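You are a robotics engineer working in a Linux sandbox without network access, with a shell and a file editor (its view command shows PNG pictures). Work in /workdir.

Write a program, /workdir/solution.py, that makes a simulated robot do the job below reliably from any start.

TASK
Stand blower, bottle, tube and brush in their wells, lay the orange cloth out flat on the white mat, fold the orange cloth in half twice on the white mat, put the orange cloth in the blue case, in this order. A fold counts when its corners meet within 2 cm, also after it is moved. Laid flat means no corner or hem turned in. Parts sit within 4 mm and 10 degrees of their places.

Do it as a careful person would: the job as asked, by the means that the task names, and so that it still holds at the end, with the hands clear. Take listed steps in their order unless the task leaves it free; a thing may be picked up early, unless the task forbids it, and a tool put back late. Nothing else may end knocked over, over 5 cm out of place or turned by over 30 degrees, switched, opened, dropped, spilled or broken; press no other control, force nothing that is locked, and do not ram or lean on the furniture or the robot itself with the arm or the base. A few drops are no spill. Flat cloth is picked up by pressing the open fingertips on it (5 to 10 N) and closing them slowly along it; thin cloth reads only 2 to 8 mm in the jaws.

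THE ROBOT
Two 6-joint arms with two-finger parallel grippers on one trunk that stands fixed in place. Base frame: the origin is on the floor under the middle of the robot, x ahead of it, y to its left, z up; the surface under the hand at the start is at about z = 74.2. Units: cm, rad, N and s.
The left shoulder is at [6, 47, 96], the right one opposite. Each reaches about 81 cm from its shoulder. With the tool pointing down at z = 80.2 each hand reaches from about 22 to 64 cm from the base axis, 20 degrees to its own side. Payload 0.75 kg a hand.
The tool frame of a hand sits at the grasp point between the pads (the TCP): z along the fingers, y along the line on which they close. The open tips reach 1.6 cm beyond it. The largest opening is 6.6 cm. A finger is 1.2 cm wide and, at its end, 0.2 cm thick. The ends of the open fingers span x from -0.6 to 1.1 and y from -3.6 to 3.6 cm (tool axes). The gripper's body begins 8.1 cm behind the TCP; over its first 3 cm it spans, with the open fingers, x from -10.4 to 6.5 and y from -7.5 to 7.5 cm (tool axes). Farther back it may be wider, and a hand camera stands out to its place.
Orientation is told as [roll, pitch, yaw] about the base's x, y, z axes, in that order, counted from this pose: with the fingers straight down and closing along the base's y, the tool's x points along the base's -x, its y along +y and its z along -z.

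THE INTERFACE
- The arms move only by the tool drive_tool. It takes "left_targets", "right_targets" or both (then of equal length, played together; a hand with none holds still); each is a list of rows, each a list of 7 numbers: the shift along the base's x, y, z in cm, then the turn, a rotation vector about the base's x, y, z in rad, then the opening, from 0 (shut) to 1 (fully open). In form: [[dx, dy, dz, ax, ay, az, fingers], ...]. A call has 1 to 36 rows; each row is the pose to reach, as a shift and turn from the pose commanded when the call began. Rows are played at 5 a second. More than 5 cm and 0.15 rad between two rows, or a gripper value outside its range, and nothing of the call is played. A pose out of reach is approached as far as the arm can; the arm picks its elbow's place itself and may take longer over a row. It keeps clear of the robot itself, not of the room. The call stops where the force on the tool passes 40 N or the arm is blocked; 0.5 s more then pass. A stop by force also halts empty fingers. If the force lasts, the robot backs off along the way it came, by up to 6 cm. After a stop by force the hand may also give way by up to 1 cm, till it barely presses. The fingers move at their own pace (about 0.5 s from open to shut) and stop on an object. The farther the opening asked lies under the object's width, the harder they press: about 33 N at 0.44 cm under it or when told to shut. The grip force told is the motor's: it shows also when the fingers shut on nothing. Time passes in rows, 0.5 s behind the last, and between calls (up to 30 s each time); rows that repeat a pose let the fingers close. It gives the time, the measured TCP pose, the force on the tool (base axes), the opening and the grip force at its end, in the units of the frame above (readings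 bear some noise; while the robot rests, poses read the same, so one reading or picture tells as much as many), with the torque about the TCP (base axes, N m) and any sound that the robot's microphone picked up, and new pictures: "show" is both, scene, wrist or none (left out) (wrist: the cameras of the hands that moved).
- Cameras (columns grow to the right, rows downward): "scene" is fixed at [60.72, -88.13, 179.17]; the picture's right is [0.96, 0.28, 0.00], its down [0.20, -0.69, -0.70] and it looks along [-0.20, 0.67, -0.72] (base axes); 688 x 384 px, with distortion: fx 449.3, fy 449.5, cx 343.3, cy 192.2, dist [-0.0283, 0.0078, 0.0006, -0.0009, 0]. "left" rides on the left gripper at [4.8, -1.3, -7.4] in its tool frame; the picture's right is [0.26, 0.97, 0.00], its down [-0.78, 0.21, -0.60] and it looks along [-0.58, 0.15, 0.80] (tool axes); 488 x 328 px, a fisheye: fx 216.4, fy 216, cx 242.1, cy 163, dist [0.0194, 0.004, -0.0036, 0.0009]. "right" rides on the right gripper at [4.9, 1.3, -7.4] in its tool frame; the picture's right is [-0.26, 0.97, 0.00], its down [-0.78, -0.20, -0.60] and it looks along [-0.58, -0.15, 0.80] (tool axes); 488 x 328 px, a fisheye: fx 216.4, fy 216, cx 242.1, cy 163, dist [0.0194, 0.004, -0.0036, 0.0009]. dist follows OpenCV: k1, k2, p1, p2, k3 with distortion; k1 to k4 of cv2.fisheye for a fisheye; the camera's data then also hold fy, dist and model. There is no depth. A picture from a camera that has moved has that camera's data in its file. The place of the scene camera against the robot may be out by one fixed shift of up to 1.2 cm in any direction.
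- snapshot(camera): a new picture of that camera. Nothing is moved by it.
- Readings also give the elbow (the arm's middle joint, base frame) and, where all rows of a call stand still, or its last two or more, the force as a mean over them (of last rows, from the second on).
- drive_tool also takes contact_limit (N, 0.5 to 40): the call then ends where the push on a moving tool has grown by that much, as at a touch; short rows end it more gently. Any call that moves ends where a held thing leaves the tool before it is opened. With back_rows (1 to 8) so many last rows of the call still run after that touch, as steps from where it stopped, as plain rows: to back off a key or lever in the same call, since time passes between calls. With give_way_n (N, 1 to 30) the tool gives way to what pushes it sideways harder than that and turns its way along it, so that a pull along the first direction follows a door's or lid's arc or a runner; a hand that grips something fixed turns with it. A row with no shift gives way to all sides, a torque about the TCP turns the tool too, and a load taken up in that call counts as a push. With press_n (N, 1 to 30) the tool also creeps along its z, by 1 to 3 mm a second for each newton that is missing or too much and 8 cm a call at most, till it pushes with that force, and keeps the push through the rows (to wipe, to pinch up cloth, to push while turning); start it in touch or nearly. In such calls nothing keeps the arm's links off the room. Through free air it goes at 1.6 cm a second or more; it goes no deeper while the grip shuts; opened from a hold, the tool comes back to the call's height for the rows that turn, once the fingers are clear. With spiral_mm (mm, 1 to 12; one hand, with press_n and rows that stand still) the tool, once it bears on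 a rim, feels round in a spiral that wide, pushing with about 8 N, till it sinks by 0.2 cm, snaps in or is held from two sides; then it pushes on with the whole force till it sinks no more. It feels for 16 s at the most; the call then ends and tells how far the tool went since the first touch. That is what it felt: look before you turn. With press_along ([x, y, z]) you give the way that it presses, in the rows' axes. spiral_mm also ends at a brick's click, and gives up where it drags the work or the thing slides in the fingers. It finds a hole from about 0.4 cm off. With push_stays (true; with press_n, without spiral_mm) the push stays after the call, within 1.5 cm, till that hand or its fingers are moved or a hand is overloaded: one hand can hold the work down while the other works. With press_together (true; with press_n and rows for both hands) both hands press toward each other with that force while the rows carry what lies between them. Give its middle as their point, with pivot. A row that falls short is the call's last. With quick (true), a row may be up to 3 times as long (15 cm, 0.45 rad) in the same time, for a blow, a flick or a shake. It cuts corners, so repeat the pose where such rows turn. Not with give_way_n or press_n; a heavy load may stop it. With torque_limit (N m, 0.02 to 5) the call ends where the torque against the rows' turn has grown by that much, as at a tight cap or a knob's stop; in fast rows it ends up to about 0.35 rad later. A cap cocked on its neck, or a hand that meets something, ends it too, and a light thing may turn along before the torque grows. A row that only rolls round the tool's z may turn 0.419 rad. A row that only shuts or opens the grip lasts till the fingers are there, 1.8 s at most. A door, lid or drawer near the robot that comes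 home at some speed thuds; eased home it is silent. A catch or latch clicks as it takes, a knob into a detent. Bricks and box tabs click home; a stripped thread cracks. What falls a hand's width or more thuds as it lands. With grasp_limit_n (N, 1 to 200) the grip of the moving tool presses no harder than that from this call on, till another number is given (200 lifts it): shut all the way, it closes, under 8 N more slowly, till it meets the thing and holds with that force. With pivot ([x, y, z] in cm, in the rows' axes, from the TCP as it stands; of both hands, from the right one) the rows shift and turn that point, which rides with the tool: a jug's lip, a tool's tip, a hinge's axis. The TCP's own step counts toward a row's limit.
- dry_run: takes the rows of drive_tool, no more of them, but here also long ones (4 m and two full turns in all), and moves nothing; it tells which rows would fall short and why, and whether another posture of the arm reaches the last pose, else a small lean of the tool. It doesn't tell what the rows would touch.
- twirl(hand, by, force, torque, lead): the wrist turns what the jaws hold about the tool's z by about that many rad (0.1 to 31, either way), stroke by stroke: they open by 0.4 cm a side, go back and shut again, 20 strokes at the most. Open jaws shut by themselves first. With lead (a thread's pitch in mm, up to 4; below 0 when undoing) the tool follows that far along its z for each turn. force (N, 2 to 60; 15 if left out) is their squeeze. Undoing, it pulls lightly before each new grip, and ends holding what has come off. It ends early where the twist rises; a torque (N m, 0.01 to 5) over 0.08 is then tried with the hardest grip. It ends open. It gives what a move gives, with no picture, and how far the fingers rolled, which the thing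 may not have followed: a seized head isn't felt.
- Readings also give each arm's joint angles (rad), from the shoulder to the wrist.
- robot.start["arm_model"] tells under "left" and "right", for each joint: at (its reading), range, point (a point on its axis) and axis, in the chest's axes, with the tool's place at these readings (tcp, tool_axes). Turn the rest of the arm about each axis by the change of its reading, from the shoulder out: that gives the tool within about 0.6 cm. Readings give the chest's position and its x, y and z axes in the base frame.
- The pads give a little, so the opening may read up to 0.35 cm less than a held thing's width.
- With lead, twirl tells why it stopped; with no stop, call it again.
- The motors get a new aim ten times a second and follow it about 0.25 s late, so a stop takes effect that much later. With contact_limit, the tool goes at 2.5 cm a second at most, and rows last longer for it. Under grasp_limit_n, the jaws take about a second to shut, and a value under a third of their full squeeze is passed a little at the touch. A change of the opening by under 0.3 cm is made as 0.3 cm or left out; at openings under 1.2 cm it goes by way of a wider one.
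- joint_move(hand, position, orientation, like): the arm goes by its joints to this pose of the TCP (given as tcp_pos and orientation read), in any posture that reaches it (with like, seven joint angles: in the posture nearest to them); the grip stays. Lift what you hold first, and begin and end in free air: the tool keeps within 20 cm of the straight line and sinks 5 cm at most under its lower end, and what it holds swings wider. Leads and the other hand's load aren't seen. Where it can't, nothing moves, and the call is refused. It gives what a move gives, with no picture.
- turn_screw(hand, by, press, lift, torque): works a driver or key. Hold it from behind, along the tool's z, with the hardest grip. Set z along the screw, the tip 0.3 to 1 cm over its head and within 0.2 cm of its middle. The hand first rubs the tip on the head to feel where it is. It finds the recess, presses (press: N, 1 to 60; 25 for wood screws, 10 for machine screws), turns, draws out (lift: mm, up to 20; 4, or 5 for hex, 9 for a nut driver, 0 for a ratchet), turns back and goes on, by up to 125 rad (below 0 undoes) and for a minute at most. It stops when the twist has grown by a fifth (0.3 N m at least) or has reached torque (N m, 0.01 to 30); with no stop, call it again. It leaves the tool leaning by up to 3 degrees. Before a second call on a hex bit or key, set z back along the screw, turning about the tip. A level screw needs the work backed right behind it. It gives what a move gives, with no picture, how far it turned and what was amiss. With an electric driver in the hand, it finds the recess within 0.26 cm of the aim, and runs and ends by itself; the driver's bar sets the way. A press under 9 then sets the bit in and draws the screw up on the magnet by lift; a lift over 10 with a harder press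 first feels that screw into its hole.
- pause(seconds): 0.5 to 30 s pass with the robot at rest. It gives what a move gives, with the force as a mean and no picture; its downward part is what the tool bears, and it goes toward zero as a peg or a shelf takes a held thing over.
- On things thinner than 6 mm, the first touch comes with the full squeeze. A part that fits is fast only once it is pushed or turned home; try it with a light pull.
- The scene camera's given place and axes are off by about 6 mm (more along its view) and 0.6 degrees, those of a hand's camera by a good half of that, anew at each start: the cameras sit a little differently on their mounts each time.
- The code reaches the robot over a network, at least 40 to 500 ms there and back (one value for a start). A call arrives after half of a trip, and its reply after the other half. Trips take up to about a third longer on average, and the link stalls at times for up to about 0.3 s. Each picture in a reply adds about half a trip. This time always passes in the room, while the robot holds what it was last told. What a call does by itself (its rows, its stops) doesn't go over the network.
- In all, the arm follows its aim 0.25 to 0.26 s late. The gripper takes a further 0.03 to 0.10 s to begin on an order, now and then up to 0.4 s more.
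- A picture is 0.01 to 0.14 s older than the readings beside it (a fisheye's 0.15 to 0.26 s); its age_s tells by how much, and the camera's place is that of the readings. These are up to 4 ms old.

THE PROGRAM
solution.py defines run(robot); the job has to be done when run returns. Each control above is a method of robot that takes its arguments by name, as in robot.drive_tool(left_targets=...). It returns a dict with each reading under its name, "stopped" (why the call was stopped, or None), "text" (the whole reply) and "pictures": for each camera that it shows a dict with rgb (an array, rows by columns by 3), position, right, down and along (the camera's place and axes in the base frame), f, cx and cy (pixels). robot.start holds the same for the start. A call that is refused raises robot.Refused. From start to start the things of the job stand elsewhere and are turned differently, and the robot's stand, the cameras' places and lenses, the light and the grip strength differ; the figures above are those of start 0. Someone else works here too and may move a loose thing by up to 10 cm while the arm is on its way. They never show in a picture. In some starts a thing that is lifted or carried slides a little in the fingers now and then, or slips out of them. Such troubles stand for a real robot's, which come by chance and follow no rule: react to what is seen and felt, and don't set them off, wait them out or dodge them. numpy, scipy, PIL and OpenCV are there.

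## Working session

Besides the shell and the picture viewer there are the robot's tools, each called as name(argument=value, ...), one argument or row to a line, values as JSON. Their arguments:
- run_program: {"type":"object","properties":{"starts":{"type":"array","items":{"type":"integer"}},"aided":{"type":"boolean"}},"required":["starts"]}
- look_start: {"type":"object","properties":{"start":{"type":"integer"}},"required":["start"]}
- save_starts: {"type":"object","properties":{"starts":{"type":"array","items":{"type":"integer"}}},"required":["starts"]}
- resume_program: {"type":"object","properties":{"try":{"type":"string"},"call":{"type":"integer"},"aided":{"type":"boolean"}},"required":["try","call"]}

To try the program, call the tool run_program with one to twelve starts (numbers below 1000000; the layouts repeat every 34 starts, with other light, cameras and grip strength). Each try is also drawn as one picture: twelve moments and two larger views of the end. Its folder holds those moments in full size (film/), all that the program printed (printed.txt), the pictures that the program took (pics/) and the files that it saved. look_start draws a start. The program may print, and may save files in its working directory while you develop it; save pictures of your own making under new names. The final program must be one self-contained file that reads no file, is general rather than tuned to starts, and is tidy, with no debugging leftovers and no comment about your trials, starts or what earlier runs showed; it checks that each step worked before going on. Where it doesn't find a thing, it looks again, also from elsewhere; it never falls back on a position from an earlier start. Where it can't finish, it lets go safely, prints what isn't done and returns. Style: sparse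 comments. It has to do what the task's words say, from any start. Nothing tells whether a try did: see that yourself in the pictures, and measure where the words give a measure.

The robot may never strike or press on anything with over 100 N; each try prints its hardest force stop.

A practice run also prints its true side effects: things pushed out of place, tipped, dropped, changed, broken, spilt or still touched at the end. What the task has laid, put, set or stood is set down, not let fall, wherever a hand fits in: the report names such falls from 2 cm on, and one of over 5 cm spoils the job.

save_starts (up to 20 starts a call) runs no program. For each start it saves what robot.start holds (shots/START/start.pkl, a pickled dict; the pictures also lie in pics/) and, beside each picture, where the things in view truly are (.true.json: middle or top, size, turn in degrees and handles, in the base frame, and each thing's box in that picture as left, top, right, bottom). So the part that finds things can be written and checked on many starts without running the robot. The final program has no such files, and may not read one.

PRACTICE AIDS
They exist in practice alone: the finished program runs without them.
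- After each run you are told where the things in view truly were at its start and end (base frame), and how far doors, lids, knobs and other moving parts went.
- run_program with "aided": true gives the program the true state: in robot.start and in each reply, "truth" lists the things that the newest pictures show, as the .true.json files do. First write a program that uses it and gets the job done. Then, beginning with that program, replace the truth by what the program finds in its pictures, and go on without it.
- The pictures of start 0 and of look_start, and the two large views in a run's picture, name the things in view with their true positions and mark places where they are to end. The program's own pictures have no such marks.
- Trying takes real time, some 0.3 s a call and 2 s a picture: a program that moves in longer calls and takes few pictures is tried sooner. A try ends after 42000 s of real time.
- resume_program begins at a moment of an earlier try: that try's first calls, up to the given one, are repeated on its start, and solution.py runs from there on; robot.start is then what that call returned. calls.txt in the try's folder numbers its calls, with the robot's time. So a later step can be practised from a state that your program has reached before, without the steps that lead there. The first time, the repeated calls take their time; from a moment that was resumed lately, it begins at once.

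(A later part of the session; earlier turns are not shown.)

View /workdir/v/a.png

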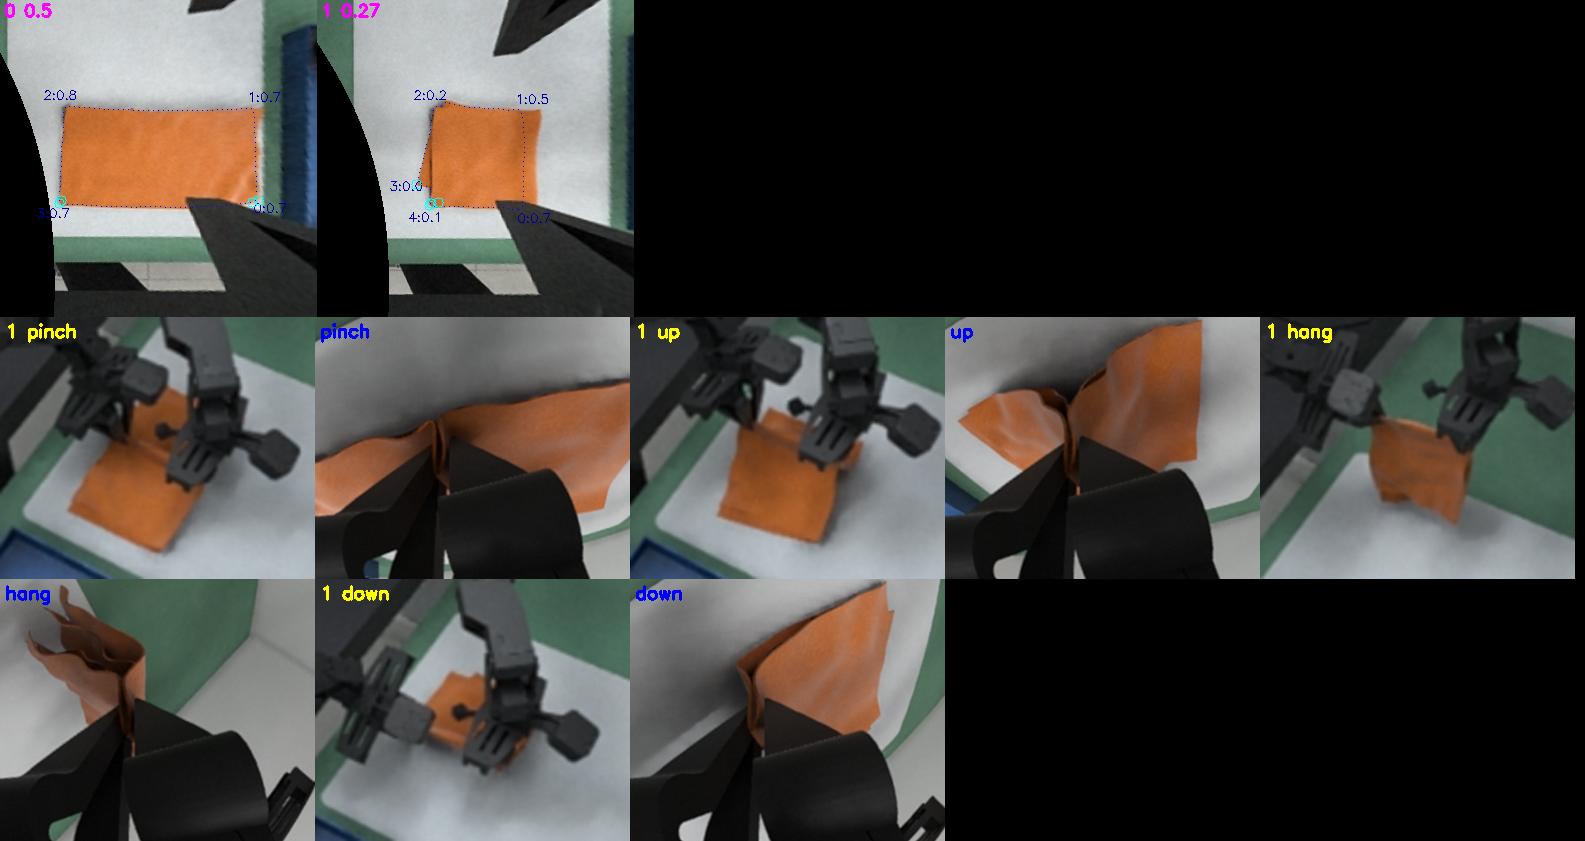

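```bash
cd /workdir && cat >> dev.py <<'E'
def one(c,o,hem=3.0,shift=0,press=9,top=16,end=-13.5,start=4):
    nr,fr,fl,nl=q=o.quad(); L,R=c.arms
    u=unit(fr+fl-nr-nl); v=np.cross(UP,u); m=(nr+nl)/2+hem*u+shift*v
    g=Grip(m,bearing(v),6.5); assert c.can_take(R,g)
    c.pinch({R:g},press,200,0); rel(c,'pinch'); log(R.tip); snap(c,'pinch',R)
    def go(*w,lean=0,**k): c.draw({R:[(m+y*v+z*UP,g.closing) for y,z in w]},step=1.5,leans={R:lean*v},**k)
    go((0,8),(start,top+4),rest=4); rel(c,'hang'); snap(c,'hang',R)
    go((start-1,top+2),(start-5,top-4),(start-10,8.5),(end+3.5,5)); rel(c,'low'); snap(c,'low')
    go((end,2),lean=.5); rel(c,'down'); snap(c,'down',R)
    c.release({R:-3*v+2.5*UP},{R:.5*v}); rel(c,'free')
    return seen(c,27)
E
cat > e35.py <<'E'
def run(robot):
    e=Exp(robot,'/workdir/runs/029_start3/packed')
    def body(c):
        c.cloth_at=c.mat.point(-6,-3); o=seen(c,32)
        one(c,o,3.5,-.3,start=6)
    record(e.c,robot,body)
E
./build.sh e35.py
```

```text
(no output)
```

resume_program(
  try="045_start3",
  call=405,
  aided=true,
)

```text
start 3: the program ran to its end; ended at 737 s after 26 calls; force stops 0; side effects: none; picture: runs/055_start3/film.png
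truly, at the start (base frame, cm): black air blower middle [65.7, 27.0, 79.4], turned -166.0 degrees; white spray bottle middle [56.9, 35.1, 79.1], turned 154.0 degrees; yellow swab tube middle [44.6, 55.5, 78.2], turned 93.0 degrees; red keyboard brush middle [54.5, 29.1, 78.6], turned -87.0 degrees; orange cloth middle [31.4, 35.8, 75.7], its own corners [[27.6, 35.3, 74.1], [34.2, 29.2, 74.1], [34.2, 30.2, 76.7], [34.9, 48.3, 74.2]], 24% lying open; white mat top [43.5, 6.0, 74.2], turned -90.0 degrees; blue case top [37.0, -27.5, 74.4], turned -90.0 degrees; blue case middle [40.2, -27.5, 75.5], turned -90.0 degrees
truly, at the end (base frame, cm): black air blower middle [51.3, -19.9, 79.8], turned 75.0 degrees; white spray bottle middle [51.5, -26.3, 79.5], turned 95.0 degrees; yellow swab tube middle [51.3, -31.6, 78.6], turned 29.0 degrees; red keyboard brush middle [51.4, -36.6, 79.0], turned -137.0 degrees; orange cloth middle [33.5, -4.3, 75.1], its own corners [[25.5, 0.3, 74.3], [25.2, 0.7, 74.4], [24.5, 0.4, 74.7], [25.5, -1.5, 74.4]], 27% lying open; white mat top [43.5, 6.0, 74.2], turned -90.0 degrees; blue case top [36.8, -27.9, 74.4], turned -90.0 degrees; blue case middle [40.0, -27.9, 75.5], turned -90.0 degrees
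```

```bash
cd /workdir && python3 both.py | head -80
```

```text
runs/055_start3
SEEN 0 698.8 area 434 True (0.5, 75.7) 0:0.68*0 1:0.82 2:0.79 3:0.75*1
   sides [14.61 28.93 14.96 30.09] [1.06 0.08 0.21 0.55] 0.49 pairs [29.8   0.69 29.4   0.85 30.21 29.  ] own [[29.4, -12.6, 74.3], [29.3, 17.2, 74.3], [28.9, 17.6, 74.7], [29.1, -11.8, 74.3]] open 0.5 top 75.7
  down [ 0.02  0.26  0.51 74.38 11.7 ]
  closing None [(0.88, 28.3)]
  pinched [(0.88, 27.8)] 716.1 own [[27.8, -9.2, 74.3], [28.2, 15.8, 74.3], [27.7, 15.8, 74.7], [27.6, -7.8, 74.3]] open 0.46 top 76.2
pinch mid [27.72  3.71] 0:(-0.0 -12.8 0.1) 1:(0.4 12.2 0.1) 2:(-0.1 12.2 0.5) 3:(-0.2 -11.4 0.1) pairs [25.    0.64 23.6   1.41 25.   23.61] [(0.88, 27.8)] top 76.2
[32.1   2.84 74.35]
hang mid [28.02  6.93] 0:(0.5 -0.8 4.9) 1:(0.4 -0.1 5.0) 2:(-1.3 1.7 5.7) 3:(0.5 -0.9 6.6) pairs [0.71 2.57 3.29 1.7  3.18 1.79] [(0.8, 26.3)] top 94.1
low mid [26.32  0.86] 0:(0.7 -1.0 0.1) 1:(1.1 0.5 0.1) 2:(-1.6 1.9 0.5) 3:(-0.1 -1.4 1.0) pairs [1.55 3.07 3.66 1.27 3.72 2.42] [(0.82, 26.3)] top 81.4
down mid [25.09 -0.02] 0:(0.3 0.4 0.1) 1:(-0.0 0.7 0.2) 2:(-0.6 0.4 0.6) 3:(0.3 -1.4 0.2) pairs [0.44 0.78 2.05 1.8  1.03 2.12] [(0.8, 25.5)] top 78.4
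free mid [25.07  0.03] 0:(0.3 0.3 0.1) 1:(0.0 0.7 0.2) 2:(-0.7 0.4 0.5) 3:(0.3 -1.5 0.2) pairs [0.51 0.82 2.17 1.8  1.08 2.22] [] top 76.4
SEEN 1 736.9 area 223 True (0.27, 76.4) 0:0.63 1:0.00 2:0.68 3:0.63 4:0.85*2
   sides [14.99 13.97 14.35 16.65] [0.56 0.2  0.75 0.21] 0.55 pairs [0.51 0.82 2.17 1.8  1.08 2.22] own [[25.5, 0.3, 74.3], [25.2, 0.7, 74.4], [24.5, 0.4, 74.7], [25.5, -1.5, 74.4]] open 0.27 top 76.4
```

View /workdir/v/a.png

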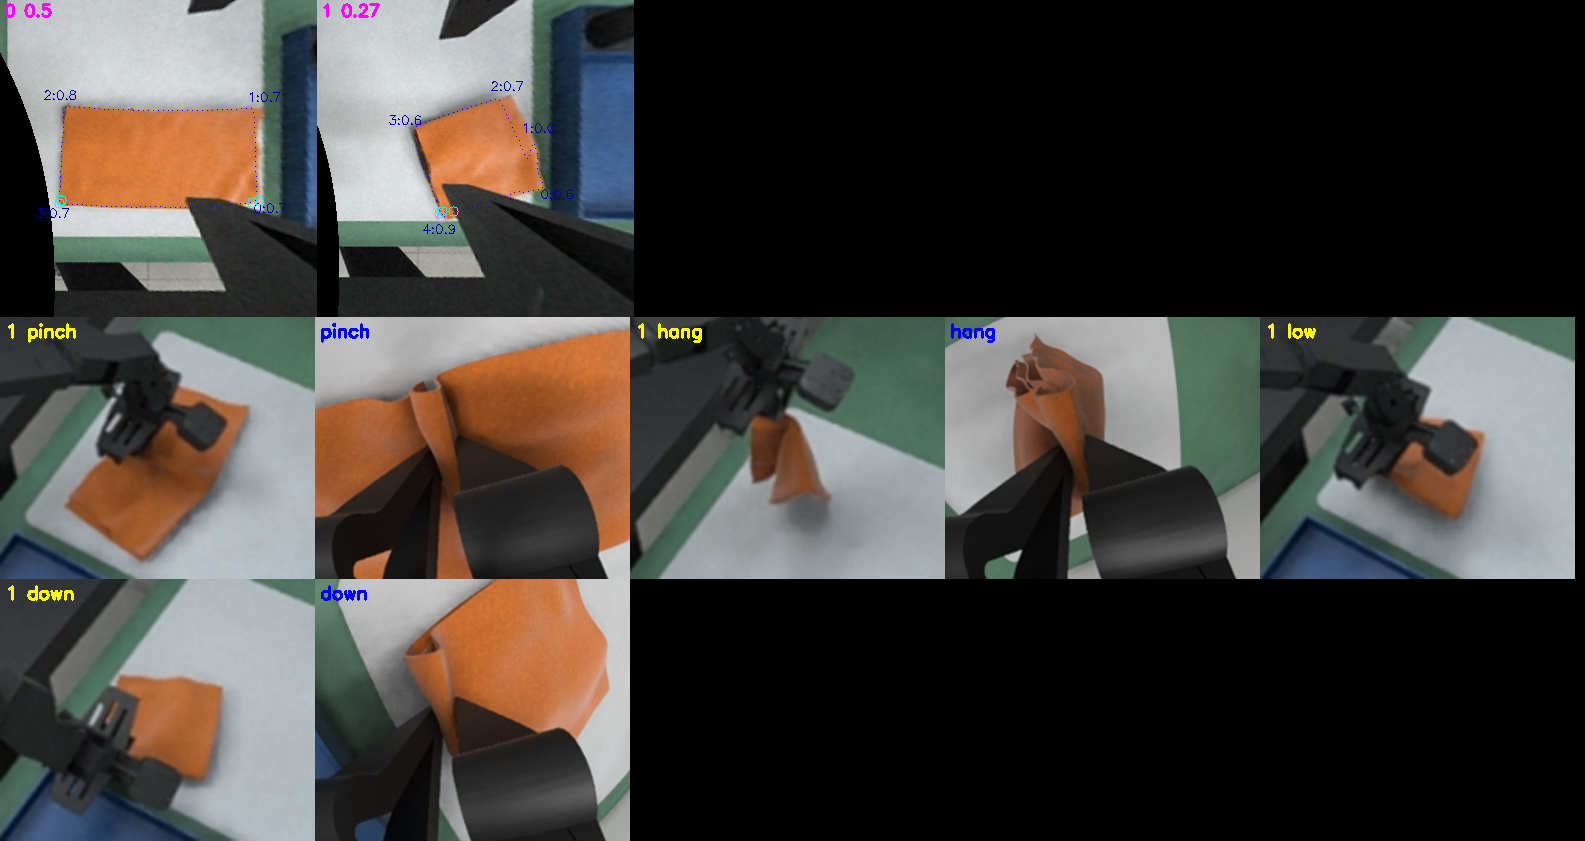

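```bash
cd /workdir && cat > src/g_fold.py <<'E'


# ---------------------------------------------------------------- folding the cloth and putting it away

class Folder(Spreader):
    """A fold is made by hanging the cloth from its middle line and laying it down, which lines the halves up by itself."""

    def hem_line(self):
        """Where along the mat's x the hems of the halved cloth are to lie, within easy reach of the right hand."""
        return max(-17.4, self.mat.local([29.8, 0.0])[0])

    def first_fold(self, outline):
        near_right, far_right, far_left, near_left = outline.quad()
        middles = (near_left + far_left) / 2, (near_right + far_right) / 2
        across, way = unit(middles[0] - middles[1]), self.mat.R[:, 0]
        grips = {arm: Grip(middle - 2 * arm.side * across, bearing(across) - arm.side * np.pi / 2, 4.0) for arm, middle in zip(self.arms, middles)}
        if not all(self.can_take(arm, grip) for arm, grip in grips.items()):
            raise OutOfReach("the cloth's sides are out of reach")
        self.pinch(grips)
        first, end = (self.left.tip + self.right.tip) / 2, self.mat.point(self.hem_line() + 12.6, -3.5)
        offsets = {arm: 0.98 * at_height(arm.tip - first, 0.0) for arm in grips}
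        turn = wrap(bearing(self.mat.R[:, 1]) - bearing(across))

        def along(*places, **options):
            self.draw({arm: [(at_height(point, MAT_Z + z) + rot(UP * share * turn) @ offsets[arm], grip.closing + share * turn)
                             for point, z, share in places] for arm, grip in grips.items()}, step=1.5, **options)

        self.cloth_at = end - 5 * way
        along((first, 17, 0), (end - 20 * way, 17, 1), rest=4)
        rel(self, "  hang")  #D
        along(*[(end - back * way, z, 1) for back, z in ((18.4, 14), (14, 11), (4, 4), (0, 1.1))])
        rel(self, "  down")  #D
        self.release(dict.fromkeys(grips, 4 * way))

    def second_fold(self, outline):
        """A wide pinch gathers both layers; made near the hems, it lets the corners hang straight down."""
        arm, back = self.right, self.mat.R[:, 1]
        near_right, far_right, far_left, near_left = outline.quad()
        along = unit(near_left - near_right)
        grip = Grip((near_left + near_right) / 2 + (3.5 + 0.5 * (self.misses % 3)) * np.cross(along, UP), bearing(along), 6.5)
        if not self.can_take(arm, grip):
            raise OutOfReach("the cloth's middle is out of reach")
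        self.pinch({arm: grip}, press=9, squeeze=200, thickness=0.27)
        snap(self, "pinch", arm)  #D
        # held off its middle, the cloth trails askew, so it is drawn at a slant
        end, slant = self.mat.point(self.hem_line() + 4.2, -15), rot(-0.28 * UP) @ back
        self.cloth_at = end + 4 * (back + self.mat.R[:, 0])

        def stations(*places):
            return [(end + way * slant + z * UP, bearing(back)) for way, z in places]

        self.draw({arm: [(grip.point + 9 * UP, grip.closing), (grip.point + 17 * UP, grip.closing)] + stations((21, 20))}, step=1.5, rest=4)
        rel(self, "  hang"); snap(self, "hang", arm)  #D
        self.draw({arm: stations((20, 18), (16, 12), (11, 8.5), (4, 4.5))}, step=1.5)
        rel(self, "  low")  #D
        self.draw({arm: stations((0, 2))}, step=1.5, leans={arm: 0.5 * back})
        rel(self, "  down")  #D
        self.release({arm: 2.5 * UP - 3 * back}, {arm: 0.5 * back})

    def in_case(self, outline):
        return np.abs(self.case.local(outline.points)[:, :2]).max() < Case.HALF

    def stow(self, outline):
        """The inner finger holds the layers down while the outer one rolls the fold up; the cloth is then drawn in over the wall."""
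        arm, back = self.right, self.case.R[:, 1]
        near_right, far_right, far_left, near_left = outline.quad()
        inward = unit(near_left + far_left - near_right - far_right)
        grip = Grip((near_right + far_right) / 2 + 1.6 * inward, bearing(inward), 5.8, 2.9 * inward, slope=0.03)
        if not self.can_take(arm, grip):
            raise OutOfReach("the folded cloth is out of reach")
        self.pinch({arm: grip}, press=5, squeeze=200, thickness=0.25)
        rel(self, "  pinch"); snap(self, "stow", arm)  #D

        def past_wall(*places):
            return {arm: [(self.case.point(0, Case.HALF - way, Case.FLOOR + z), bearing(back)) for way, z in places]}

        self.draw({arm: [(arm.tip + inward + 7.5 * UP, grip.closing)]}, step=1.2)
        rough = Case.guess(self.scene(), self.mat)
        log("  case off", rough and rough.place - self.case.place)  #D
        if rough and norm(rough.centre - self.case.centre) > 2:
            self.place_case(rough)
        self.cloth_at = self.case.point(0, 0, Case.FLOOR)
        self.draw(past_wall((0, 8.5), (5, 8), (11, 5.5)), step=1.2)
        rel(self, "  over")  #D
        self.draw(past_wall((15, 2)), step=1.2, leans={arm: 0.5 * back})
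        self.release({arm: 2.5 * (UP - back)}, {arm: 0.5 * back})
E
python3 - <<'E'
s=open('src/f_cloth.py').read()
s=s.replace('''        pose = grip.pose = arm.level_hand(grip.point, grip.closing, grip.lean)
''','''        pose = grip.pose = (arm.level_hand if grip.width else arm.hand)(grip.point, grip.closing, grip.lean)
''')
s=s.replace('''            if all(abs(arm.slope - grip.slope) < 0.014 + 0.15 * abs(grip.slope) and norm(miss[arm]) < 0.4 for arm, grip in grips.items()):
                return
            for arm, grip in grips.items():
                tips[arm] = tips[arm] - 0.8 * miss[arm]
                axes[arm] = rot(0.8 * (arm.slope - grip.slope) * np.cross(UP, axes[arm][:, 1])) @ axes[arm]
''','''            tilt = {arm: (arm.slope - grip.slope) * (grip.width > 0) for arm, grip in grips.items()}
            if all(abs(tilt[arm]) < 0.014 + 0.15 * abs(grip.slope) and norm(miss[arm]) < (0.4 if grip.width else 1.0) for arm, grip in grips.items()):
                return
            for arm in grips:
                tips[arm] = tips[arm] - 0.8 * miss[arm]
                axes[arm] = rot(0.8 * tilt[arm] * np.cross(UP, axes[arm][:, 1])) @ axes[arm]
''')
s=s.replace("back * arm.side * across, bearing(across), 1.3)","back * arm.side * across, bearing(across), 0.0)")
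s=s.replace('''        log("  pinched", [(a.opening, self.reading[a.name + "_grasp_force"]) for a in grips], self.reading["t"], ct(self))  #D''','''        rel(self, "  pinched")  #D''')
open('src/f_cloth.py','w').write(s)
s=open('dev.py').read()
s=s.replace('''def rel(c,tag):
    o=cc(c)''','''def rel(c,tag):
    if not truth(c,'cloth'): return log(tag,[(a.opening,c.reading[a.name+'_grasp_force']) for a in c.arms if a.opening<1.5])
    o=cc(c)''')
s=s.replace('''v=c.scene(); p=cc(c).mean(0) if truth(c,'cloth') else c.mat.centre; t=truth(c,'cloth'); p=np.array(t['centre']) if t else p''','''v=c.scene(); t=truth(c,'cloth'); p=np.array(t['centre']) if t else c.cloth_at''')
open('dev.py','w').write(s)
s=open('src/h_job.py').read()
s=s.replace('''            log("   shape", folds, outline.sides(), *outline.dents(), "pairs", pairs(self), "CALL", self.ncalls)  #D''','''            log("   shape", folds, outline.sides(), *outline.dents(), "CALL", self.ncalls); rel(self, "   true")  #D''')
open('src/h_job.py','w').write(s)
E
sed -i 's/ROUNDS=13/ROUNDS=18/' full.py
cat > e36.py <<'E'
ROUNDS=6
def run(robot):
    e=Exp(robot,'/workdir/runs/029_start3/packed')
    def body(c):
        c.cloth_at=c.mat.point(-2,0)
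        c.pack_cloth(); c.park(*c.arms); log('DONE',c.reading['t'],c.ncalls)
    record(e.c,robot,body)
E
./build.sh e36.py; cat src/d_items.py
```

```text
# ---------------------------------------------------------------- handling the items

PAD = np.array([0.26, 0.0, 0.6])
HAND_CORNERS = np.array([*itertools.product((-10.4, 6.5), (-7.5, 7.5), (-8.1, -12, -16, -20)), (7.5, 0, -6.5)])


class Lost(Trouble):
    """A thing is no longer where it was seen or held."""


def hand_gap(pose, opening, balls):
    """How near the hand comes to balls given as rows of (x, y, z, radius)."""
    x, y, z = ((balls[:, :3] - pose[0]) @ pose[1]).T
    back, out = TIP[2] - z, np.abs(y) - opening / 2
    finger = np.max([np.abs(x - 0.26) - 0.5 - 0.3 * np.clip(back, 0, 6), -out, 0.9 * (out - 0.3 - 0.45 * np.maximum(back, 0)), -back], 0)
    body = np.max([x - 6.5, -10.4 - x, np.abs(y) - 7.5, z + 8.1], 0)
    camera = norm(np.c_[x - 5.2, y / 1.5, z + 8.5]) - 3
    return np.min(np.min([finger, body, camera], 0) - balls[:, 3], initial=9.0)


class ItemHands(Cell):
    """Finds the items, brings them over to the right hand by way of the mat and stands them in their wells."""

    def __init__(self, robot):
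        super().__init__(robot)
        self.items, self.packed = kit(), []
        self.case = None
        self.heap = np.zeros((0, 4))
        self.held = self.holder = None

    # -- looking

    def take_turn(self, arm):
        other = self.left if arm is self.right else self.right
        if norm(other.pose[0] - self.home(other)[0]) > 3:
            self.park(other)

    def rise(self, arm, z=89.0):
        p, R = arm.pose
        if p[2] < z - 0.5:
            self.go(arm, (at_height(p, z), R))

    def viewpoint(self, arm, target, height, swing=0.0, back=0.25, dip=0.42):
        """A pose from which the target shows well clear of the fingers, or None."""
        yaw = bearing(target - arm.shoulder) + swing
        for back in np.arange(back, 1.6, 0.1):
            R = attitude(yaw, max(np.arctan(back) - dip, -0.15))
            pose = at_height(target - back * height * heading(yaw), TABLE_Z + height) - R @ arm.mount[0], R
            if arm.reaches(pose) and self.room(pose) > 1:
                return pose
        return None

    def look_at(self, arm, target, height=27.0, swing=0.0):
        pose = self.viewpoint(arm, target, height, swing)
        if pose is None:
            return None
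        self.take_turn(arm)
        self.rise(arm)
        self.go(arm, pose, grip=1.0, step=3.5, rest=2)
        return self.look(arm)

    def lookouts(self, last=None):
        """Pictures of the place where a thing was last, then of the whole table."""
        places = [] if last is None else [(last, 27, 0.5), (last, 27, -0.5)]
        places += [(self.mat.point(x, y), 36, swing) for x, y, swing in (
            (12, 34, 0), (8, 24, 0.6), (12, 44, -0.6), (-10, 40, 0), (0, 0, 0), (0, -30, 0), (15, -15, 0.5), (-12, -48, 0))]
        for target, height, swing in places:
            view = self.look_at(min(self.arms, key=lambda arm: norm(target - arm.shoulder) + 14 * arm.side), target, height, swing)
            if view:
                yield view

    def note_heap(self, view):
        grid = Grid(self.mat.point(0, 30), (24, 30), 1.0)
        cloth = ndimage.binary_opening(likeness(grid.draw(view, view.colours(), TABLE_Z + 2))[..., ORANGE] > 0.5, np.ones((4, 4)))
        if cloth.sum() > 60:
            xy = grid.xy[::2, ::2][cloth[::2, ::2]]
            self.heap = np.c_[at_height(xy, TABLE_Z + 2), np.ones(len(xy))]

    def ground(self, item, point):
        """The height of what the item rests on at this point."""
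        if self.case.gap(point) > 0:
            return self.mat.ground(point)
        on_foam = self.case.local(point)[0] > Case.HALF and norm((point - self.case.well(item))[:2]) > 1.2
        return Case.FOAM if on_foam else Case.FLOOR

    def find(self, item, views, fallen=False):
        return item.find(views, self.mat, self.ground, fallen or not item.upright)

    def locate(self, item, fallen=False):
        """Finds the item, and on the way the others that stand about."""
        views = []
        for view in self.lookouts(item.foot):
            views = views[-1:] + [view]
            self.note_heap(view)
            found = [other for other in self.items if other not in self.packed and self.find(other, views, fallen and other is item)]
            log("locate", item.name, [(o.name, o.foot, o.axis[2].round(1), round(o.share, 2)) for o in found])  #D
            if item in found and len(views) == 2:
                return
            fallen = fallen or (item.foot is not None and len(views) == 2)
        if fallen:
            raise Trouble(f"the {item.name} is nowhere to be seen")
        self.locate(item, True)

    def see_case(self, view):
        """Keeps the case's place if the picture shows it well enough."""
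        free = [item.name for item in self.items if item not in self.packed]
        fits = [self.case.matched(view, free or list(Case.WELLS))] if self.case else [(0.0, None)]
        if fits[0][0] < 0.6 and (guess := Case.guess(view, self.mat)):
            fits.append(guess.matched(view, free or list(Case.WELLS)))
        share, case = max(fits, key=lambda fit: fit[0])
        log("  case", case and case.place, round(share, 2))  #D
        if share < (0.6 if free else 0.4):
            return False
        self.place_case(case)
        return True

    def place_case(self, case):
        self.case = case
        for item in self.packed:
            item.foot = case.well(item)

    def locate_case(self):
        for height, swing in ((24, 0), (34, 0.6), (34, -0.6)):
            rough = self.case if self.case and not swing else Case.guess(self.scene(), self.mat)
            target = rough.point(Case.END - 3, 0, 0) if rough else self.mat.point(5, -30)
            view = self.look_at(self.right, target, height, swing)
            if view and self.see_case(view):
                return
        raise Trouble("the case's wells are not to be seen")

    # -- planning

    def room(self, pose):
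        """How far the hand's body keeps from the table, the case, the walls and the robot's stand."""
        corners = pose[0] + HAND_CORNERS @ pose[1].T
        x, y = self.mat.local(corners).T
        below = np.where(self.case.gap(corners) < 5, Case.RIM - 1.5, TABLE_Z) if self.case else Case.RIM
        stand = np.maximum(corners[:, 0] - STAND_X, corners[:, 2] - STAND_Z)
        return min(FAR_WALL - x.max(), SIDE_WALL - y.max(), np.min(corners[:, 2] - below), stand.min())

    def obstacles(self, but=None):
        return np.vstack([self.heap] + [item.spheres() for item in self.items if item is not but and item.foot is not None])

    @staticmethod
    def opening_for(item):
        return min(FULL_OPEN, item.width + 2.2)

    @staticmethod
    def grasp_pose(item, foot, yaw, tilt):
        R = attitude(yaw, tilt)
        return foot + item.hold * UP - R @ PAD, R

    @staticmethod
    def stand_off(item, pose):
        p, R = pose
        return p + (item.top - item.hold + 3) * UP - (3 + 5 * norm(R[:2, 2])) * np.cross(R[:, 1], UP), R

    def clearance(self, pose, above, opening, balls):
        gaps = [hand_gap((pose[0] + s * (above[0] - pose[0]), pose[1]), opening, balls) for s in (0, 0.3, 0.6, 1)]
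        return min(*gaps, self.room(pose) - 1)

    def approach(self, arm, item, foot, tilts, opening, margin=0.0):
        """The clearest (yaw, tilt) at which the hand can hold the item standing at foot, or None."""
        balls, radial, options = self.obstacles(item), bearing(foot - arm.shoulder), []
        for swing, tilt in itertools.product(np.linspace(-1.5, 1.5, 21), tilts):
            pose = self.grasp_pose(item, foot, radial + swing, tilt)
            if arm.reach(pose) < EASY_REACH + 0.8 - margin:
                above = self.stand_off(item, pose)
                gap = self.clearance(pose, above, opening, balls)
                if gap > 0.5 + 0.2 * margin:
                    cost = 2 * abs(tilt) + 0.2 * abs(swing) + 1.5 * max(0, 1.8 - gap) + 0.2 * max(0, arm.reach(pose) - 55)
                    options.append((cost, radial + swing, tilt, pose, above))
        for _, yaw, tilt, pose, above in sorted(options, key=lambda option: option[0]):
            if arm.reaches(pose, above):
                return yaw, tilt
        return None

    def mat_places(self, item, cost):
        """Places on the mat, the least crowded and costly first."""
        balls = self.obstacles(item)

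        def crowding(foot):
            return max(0, 15 - np.min(norm((balls[:, :3] - foot)[:, :2]), initial=15)) + max(0, 8 - self.case.gap(foot))

        places = [self.mat.point(x, y) for x in np.arange(-16.5, 17, 1.5) for y in np.arange(-16.5, 17, 1.5)]
        return sorted(places, key=lambda foot: crowding(foot) + cost(foot))

    def free_place(self, arm, item, tilt, start, aside=False):
        """A place on the mat with the hand's yaw there: out of the way, or where the right hand can take the item."""
        def cost(foot):
            own = arm.reach(self.grasp_pose(item, foot, bearing(foot - arm.shoulder), tilt))
            right = 0 if aside else norm((foot - self.right.shoulder)[:2])
            return max(0, own - 55) + max(0, right - 53) + 0.2 * norm(foot - self.mat.point(-6, 14 if aside else -4))

        for foot in self.mat_places(item, cost)[:400:2]:
            way = self.approach(arm, item, foot, [tilt], self.opening_for(item), 1.0)
            if way and arm.passes(start, self.grasp_pose(item, foot + 3 * UP, *way)):
                return foot, way[0]
        raise Trouble(f"there is no room on the mat for the {item.name}")

    def way_to_well(self, item):
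        """How the right hand takes the item so that it can also stand it in its well, or None."""
        for margin, tilt in itertools.product((1.5, 0.5), np.arange(0, 0.75, 0.1)):
            way = self.approach(self.right, item, item.foot, [tilt], self.opening_for(item))
            if way and self.approach(self.right, item, self.case.well(item), [tilt], item.width + 0.9, margin):
                return way
        return None

    # -- holding

    def close_on(self, arm, item):
        width = 2 * item.radius(item.hold)
        self.fingers({arm: min(1.0, (width + 0.5) / FULL_OPEN)})
        self.fingers({arm: 0.0}, rows=1, grasp_limit_n=item.squeeze)
        self.fingers({arm: 0.0}, rows=1)
        p, R = arm.pose
        foot, axis = (item.foot - p) @ R, item.axis @ R
        self.held, self.holder = (foot * [1, 0, 1], unit(axis * [1, 0, 1])), (arm, item)
        log("  closed", arm.opening, self.reading[arm.name + "_grasp_force"], foot, axis)  #D
        self.check_grip(arm, item)

    def check_grip(self, arm, item):
        if arm.opening < item.radius(item.hold):
            p, R = arm.pose
            item.foot = at_height(p + R @ self.held[0], TABLE_Z)
            raise Lost(f"the {item.name} is not in the hand")

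    def inspect(self, arm, item):
        """Sees whether the item has slid or swung in the fingers; gives the picture."""
        self.check_grip(arm, item)
        view = self.look(arm)
        p, R = view.tool
        foot, axis, zero = p + R @ self.held[0], R @ self.held[1], np.zeros(3)
        slide, side = np.r_[axis, zero], np.r_[0.04 * R[:, 1], zero]
        swing = [np.r_[0.15 * np.cross(axis, R[:, 1]), zero], np.r_[zero, 0.08 * R[:, 1]]]
        squash = np.eye(3) - np.outer(R[:, 1], R[:, 1]) * np.clip(1 - (view.opening + 0.36) / item.width, 0, 0.3)
        fits = [item.match([view], foot, axis, np.array(freedom), reaches, squash) for freedom, reaches in (
            ([0.1 * slide, side], (3, 1.5)), ([0.8 * slide, side], (16, 8, 3, 1.5)), ([0.8 * slide, side, *swing], (16, 8, 3, 1.5)))]
        best = np.argmax([fit[0][0] - handicap for fit, handicap in zip(fits, (0, 0.1, 0.2))])
        log("  held", view.opening, np.array([f[0][0] for f in fits]), best, (fits[2][1] - foot) @ R, (fits[2][2] - axis) @ R, tr(self, item, foot))  #D
        if best and fits[best][0][0] > 0.35:
            self.held = (fits[best][1] - p) @ R, fits[best][2] @ R
        return view

    def pick(self, arm, item, pose_for, above):
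        """Takes the item at the pose that pose_for gives for it, coming from above."""
        self.take_turn(arm)
        self.rise(arm)
        self.go(arm, (at_height(above[0], max(above[0][2], 89)), above[1]), above, grip=1.0, step=3, rest=2)
        view, foot, axis = self.look(arm), item.foot, item.axis
        if not self.find(item, [view]) or norm(item.foot - foot) + 3 * norm(item.axis - axis) > 1.2:
            raise Lost(f"the {item.name} is not where it was")
        log("  before", item.foot - foot, round(item.share, 2), tr(self, item, item.foot))  #D
        p, R = pose_for(item)
        self.fingers({arm: self.opening_for(item) / FULL_OPEN}, rows=1)
        if self.go(arm, (p + 3 * UP, R), (p + 1.2 * UP, R), step=1.5, contact_limit=14):
            raise Lost(f"something is in the way to the {item.name}")
        shares, foot, _ = item.match([self.look(arm)], item.foot, item.axis, 0.3 * np.eye(6)[:2])
        log("  around", foot - item.foot, shares, tr(self, item, foot), arm.pose[0] - p)  #D
        if shares[0] < 0.15:
            raise Lost(f"the {item.name} is not between the fingers")
        item.foot = foot
        self.lower(arm, pose_for(item), (0.7, 0.3, 0))
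        self.close_on(arm, item)

    def pick_standing(self, arm, item, yaw, tilt):
        def pose_for(item):
            return self.grasp_pose(item, item.foot, yaw, tilt)

        self.pick(arm, item, pose_for, self.stand_off(item, pose_for(item)))

    def holding_pose(self, foot, yaw):
        """The pose at which the held item stands upright with its foot there."""
        in_hand, axis = self.held
        R = attitude(yaw, np.arctan2(-axis[0], -axis[2]))
        return foot - R @ in_hand, R

    def foot_in(self, pose):
        return pose[0] + pose[1] @ self.held[0]

    def carry(self, arm, item, goal, lowest):
        """Takes the item to above a pose, its foot at lowest or as much higher as what is in the way needs."""
        balls, best = self.obstacles(item), (-np.inf, None)
        for z, inward in itertools.product(np.arange(lowest, TABLE_Z + 15, 1.5), (0, 7, 14)):
            first, last = ((p + (z - self.foot_in((p, R))[2]) * UP, R) for p, R in (arm.pose, goal))
            p, R = arm.sweep(first, last, [0.5])[0]
            via = p - inward * heading(bearing(p - arm.shoulder)), R
            poses = arm.sweep(first, via, np.linspace(0.16, 1, 11)) + arm.sweep(via, last, np.linspace(0, 0.84, 11))
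            feet = np.array([self.foot_in(pose) for pose in poses])
            beside = norm(feet[:, None, :2] - balls[:, :2]) - (item.width / 2 if item.upright else item.top)
            gap = min(np.min(np.maximum(beside, z - balls[:, 2]) - balls[:, 3], initial=9),
                      z - np.where(self.case.gap(feet) < item.width, Case.RIM, MAT_Z).max(),
                      0.3 + min(hand_gap(pose, arm.opening, balls) for pose in poses))
            if gap > best[0] and all(arm.inverse(*pose) is not None for pose in [first, last] + poses[::3]):
                best = gap, (first, via, last)
                if gap > 1.5:
                    break
        if best[0] < 0.3:
            raise OutOfReach(f"there is no way to carry the {item.name}")
        log("  carry at", z, inward, best[0], self.foot_in(goal))  #D
        self.go(arm, best[1][0], step=1.5)
        self.inspect(arm, item)
        self.go(arm, *best[1][1:], step=2, rest=2)

    def let_go(self, arm, item, opening):
        self.fingers({arm: min(1.0, (arm.opening + 0.7) / FULL_OPEN)}, rows=1)
        self.fingers({arm: min(1.0, opening / FULL_OPEN)}, rows=1, grasp_limit_n=200)
        self.held, (p, R) = None, arm.pose
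        self.go(arm, (p + 2.5 * UP, R), self.stand_off(item, (p, R)), step=1.5)

    def set_down(self, arm, item, foot, yaw):
        self.carry(arm, item, self.holding_pose(foot, yaw), MAT_Z + 2)
        self.inspect(arm, item)
        self.lower(arm, self.holding_pose(foot, yaw), (1.1, 0.6))
        self.go(arm, self.holding_pose(foot - 0.2 * UP, yaw), step=0.3, contact_limit=9)
        log("  set", self.foot_in(arm.pose) - foot, arm.force, tr(self, item, foot))  #D
        item.foot, item.axis = at_height(self.foot_in(arm.pose), MAT_Z), UP
        self.let_go(arm, item, self.opening_for(item))

    def put_back(self, arm, item):
        tilt = np.arctan2(-self.held[1][0], -self.held[1][2])
        self.set_down(arm, item, *self.free_place(arm, item, tilt, arm.pose))

    # -- the wells

    def insert(self, item):
        """Stands the held item in its well; gives whether it went in."""
        arm = self.right
        for _ in range(6):
            well = self.case.well(item)
            way = self.approach(arm, item, well, [np.arctan2(-self.held[1][0], -self.held[1][2])], item.width + 0.9)
            if not way:
                break
            yaw = way[0]
            self.carry(arm, item, self.holding_pose(well + heading(yaw), yaw), Case.RIM + 3)
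            if not self.see_case(self.inspect(arm, item)):
                self.go(arm, (arm.pose[0] + 8 * UP, arm.pose[1]), rest=2)
                self.see_case(self.inspect(arm, item))
                continue
            if norm(self.case.well(item) - well) > 1.0:
                continue
            well = self.case.well(item)
            rim = at_height(well, Case.FOAM)
            self.lower(arm, self.holding_pose(rim, yaw), (2.0, 1.2, 0.7, 0.35))
            log("  over", self.foot_in(arm.pose) - rim, tr(self, item, self.foot_in(arm.pose)), arm.force)  #D
            stopped = self.go(arm, self.holding_pose(rim - 1.1 * UP, yaw), step=0.3, contact_limit=9)
            log("  in", bool(stopped), self.foot_in(arm.pose) - rim, arm.force)  #D
            if self.foot_in(arm.pose)[2] > Case.FOAM - 0.6:
                reply = self.call("drive_tool", right_targets=[[0.0] * 7] * 3, press_n=6, press_along=[0, 0, -1], spiral_mm=4)
                log("  spiral", reply["text"].split("t:")[0][:200], reply["stopped"], self.foot_in(arm.pose) - rim, arm.force, reply["t"])  #D
            self.inspect(arm, item)
            if Case.FLOOR + 0.25 < self.foot_in(arm.pose)[2] < Case.FOAM - 0.6:
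                self.go(arm, self.holding_pose(well - 0.1 * UP, yaw), step=0.5, contact_limit=10)
                self.inspect(arm, item)
            log("  home", self.foot_in(arm.pose) - well, arm.force, tr(self, item, well))  #D
            if self.foot_in(arm.pose)[2] < Case.FLOOR + 0.8:
                item.foot, item.axis = well, UP
                self.let_go(arm, item, item.width + 0.9)
                return True
        self.put_back(arm, item)
        return False

    def in_well(self, item):
        self.fingers({self.right: 1.0}, rows=1)
        view, well = self.look(self.right), self.case.well(item)
        shares, foot, _ = item.match([view], well, UP, 0.5 * np.eye(6)[:2])
        log("  in well", shares, foot - well, tr(self, item, well))  #D
        return shares[0] > 0.25 and norm(foot - well) < 0.6

    # -- fallen items

    def lying_pose(self, item, foot, axis, R):
        p = foot + item.hold * axis - R @ PAD
        lowest = (p + R @ TIP)[2] - 0.5 * abs(R[2, 0])
        return p + max(0, self.ground(item, p) + 0.15 - lowest) * UP, R

    def lying_grasp(self, arm, item, foot, axis, attitudes):
        """The first of these attitudes at which the hand can take the item lying there, or None."""
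        balls = np.vstack([self.obstacles(item), self.case.spheres()])
        for R in attitudes:
            pose = self.lying_pose(item, foot, axis, R)
            above = pose[0] + 9 * UP, R
            if self.clearance(pose, above, item.width + 1.5, balls) > 0.2 and arm.reaches(pose, above):
                return R
        return None

    def pick_lying(self, arm, item, R):
        def pose_for(item):
            return self.lying_pose(item, item.foot, item.axis, R)

        self.pick(arm, item, pose_for, (pose_for(item)[0] + 9 * UP, R))

    def stand_up(self, item):
        """A hand that leans over the item's top swings it upright; where none can, the item is first laid better."""
        def over_the_top(axis):
            return [attitude(bearing(axis), lean) for lean in (-0.72, -0.62, -0.52)]

        arms = sorted(self.arms, key=lambda arm: norm(item.foot - arm.shoulder))
        for arm in arms:
            R = self.lying_grasp(arm, item, item.foot, item.axis, over_the_top(item.axis))
            if R is not None:
                self.pick_lying(arm, item, R)
                return self.put_back(arm, item)
        leans = sorted(itertools.product(np.arange(-0.4, 0.66, 0.1), (0, 0.3, -0.3, 0.6, -0.6), (0, np.pi)),
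                       key=lambda option: abs(option[0]) + 2 * abs(option[1]))
        for arm in arms:
            R = self.lying_grasp(arm, item, item.foot, item.axis, [attitude(bearing(item.axis) + skew + flip, lean) for lean, skew, flip in leans])
            if R is not None:
                return self.lay_better(arm, item, R, over_the_top)
        raise Trouble(f"the fallen {item.name} is out of reach")

    def lay_better(self, arm, item, R, attitudes_for):
        along = np.cross(R[:, 1], UP) * np.sign(np.cross(R[:, 1], UP) @ item.axis)
        start = item.foot + item.hold * item.axis + 4 * UP, R
        for middle in self.mat_places(item, lambda place: 0.3 * norm(place - self.mat.point(-10, 7 * arm.side)))[:60]:
            for swing in (0, 0.5, -0.5, 1.0, -1.0, 1.4, -1.4, 1.9, -1.9):
                axis = heading(bearing(middle - arm.shoulder) + swing)
                foot = middle + item.width / 2 * UP - item.hold * axis
                goal = self.lying_pose(item, foot, axis, rot(UP * (bearing(axis) - bearing(along))) @ R)
                if (self.lying_grasp(arm, item, foot, axis, attitudes_for(axis)) is not None
                        and self.lying_grasp(arm, item, foot, axis, [goal[1]]) is not None and arm.passes(start, goal)):
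                    self.pick_lying(arm, item, R)
                    self.carry(arm, item, goal, MAT_Z + item.width / 2 + 2)
                    self.lower(arm, goal, (1.0, 0.4, -0.1), contact_limit=10)
                    item.foot, item.axis = foot, axis
                    return self.let_go(arm, item, self.opening_for(item))
        raise Trouble(f"there is no room on the mat for the fallen {item.name}")

    # -- the whole way of an item

    def fetch(self, item):
        """The left hand brings the item to the mat, or else sets aside what hems it in; gives whether it was the item."""
        others = [other for other in self.items if other not in self.packed and other.foot is not None and other.upright]
        for thing in sorted(others, key=lambda other: norm(other.foot - item.foot)):
            way = self.approach(self.left, thing, thing.foot, np.arange(0, 1.05, 0.1), self.opening_for(thing), 0.8)
            if way:
                start = self.grasp_pose(thing, thing.foot + 3 * UP, *way)
                foot, yaw = self.free_place(self.left, thing, way[1], start, thing is not item)
                log(thing.name, "left", way, foot, yaw)  #D
                self.pick_standing(self.left, thing, *way)
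                self.set_down(self.left, thing, foot, yaw)
                return thing is item
        raise Trouble(f"the {item.name} is out of reach")

    def rid_hand(self):
        """Sets a held item down on the mat, or else on whatever lies under it."""
        arm, item = self.holder
        try:
            self.put_back(arm, item)
        except Trouble:
            if self.held and arm.opening > item.radius(item.hold):
                p, R = arm.pose
                self.go(arm, (p + (TABLE_Z - self.foot_in((p, R))[2]) * UP, R), step=0.6, contact_limit=9)
                item.foot = self.foot_in(arm.pose)
            self.let_go(arm, item, FULL_OPEN)

    def pack(self, item):
        seen = False
        for _ in range(14):
            try:
                if not seen:
                    self.locate(item)
                seen = False
                if not item.upright:
                    self.stand_up(item)
                elif norm(item.foot - self.case.well(item)) < 1.2:
                    return self.packed.append(item)
                elif way := self.way_to_well(item):
                    log(item.name, "way", way, self.reading["t"])  #D
                    self.pick_standing(self.right, item, *way)
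                    if self.insert(item) and self.in_well(item):
                        return self.packed.append(item)
                    self.locate_case()
                else:
                    seen = self.fetch(item)
            except Lost as lost:
                log("LOST", lost, self.reading["t"])  #D
                self.held = None
                self.fingers({arm: max(arm.grip, 0.5) for arm in self.arms}, grasp_limit_n=200)
            except OutOfReach:
                log("UNREACHED", traceback.format_exc()[-400:])  #D
                if self.held:
                    self.rid_hand()
                self.park(*self.arms)
        raise Trouble(f"the {item.name} is not in its well")
```

resume_program(
  try="045_start3",
  call=388,
  aided=true,
)

```text
start 3: the program ran to its end; ended at 897 s after 110 calls; force stops 0; side effects: none; picture: runs/056_start3/film.png
truly, at the start (base frame, cm): black air blower middle [65.7, 27.0, 79.4], turned -166.0 degrees; white spray bottle middle [56.9, 35.1, 79.1], turned 154.0 degrees; yellow swab tube middle [44.6, 55.5, 78.2], turned 93.0 degrees; red keyboard brush middle [54.5, 29.1, 78.6], turned -87.0 degrees; orange cloth middle [31.4, 35.8, 75.7], its own corners [[27.6, 35.3, 74.1], [34.2, 29.2, 74.1], [34.2, 30.2, 76.7], [34.9, 48.3, 74.2]], 24% lying open; white mat top [43.5, 6.0, 74.2], turned -90.0 degrees; blue case top [37.0, -27.5, 74.4], turned -90.0 degrees; blue case middle [40.2, -27.5, 75.5], turned -90.0 degrees
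truly, at the end (base frame, cm): black air blower middle [51.3, -19.9, 79.8], turned 75.0 degrees; white spray bottle middle [51.5, -26.3, 79.5], turned 95.0 degrees; yellow swab tube middle [51.3, -31.6, 78.6], turned 29.0 degrees; red keyboard brush middle [51.4, -36.6, 79.0], turned -137.0 degrees; orange cloth middle [41.1, 6.8, 74.4], its own corners [[55.2, 21.8, 74.3], [28.2, 18.0, 74.3], [26.3, -7.4, 74.6], [55.5, -6.9, 74.3]], 97% lying open; white mat top [43.5, 6.0, 74.2], turned -90.0 degrees; blue case top [36.8, -27.9, 74.4], turned -90.0 degrees; blue case middle [40.0, -27.9, 75.5], turned -90.0 degrees
FAILED Trouble('the cloth does not come right')
```

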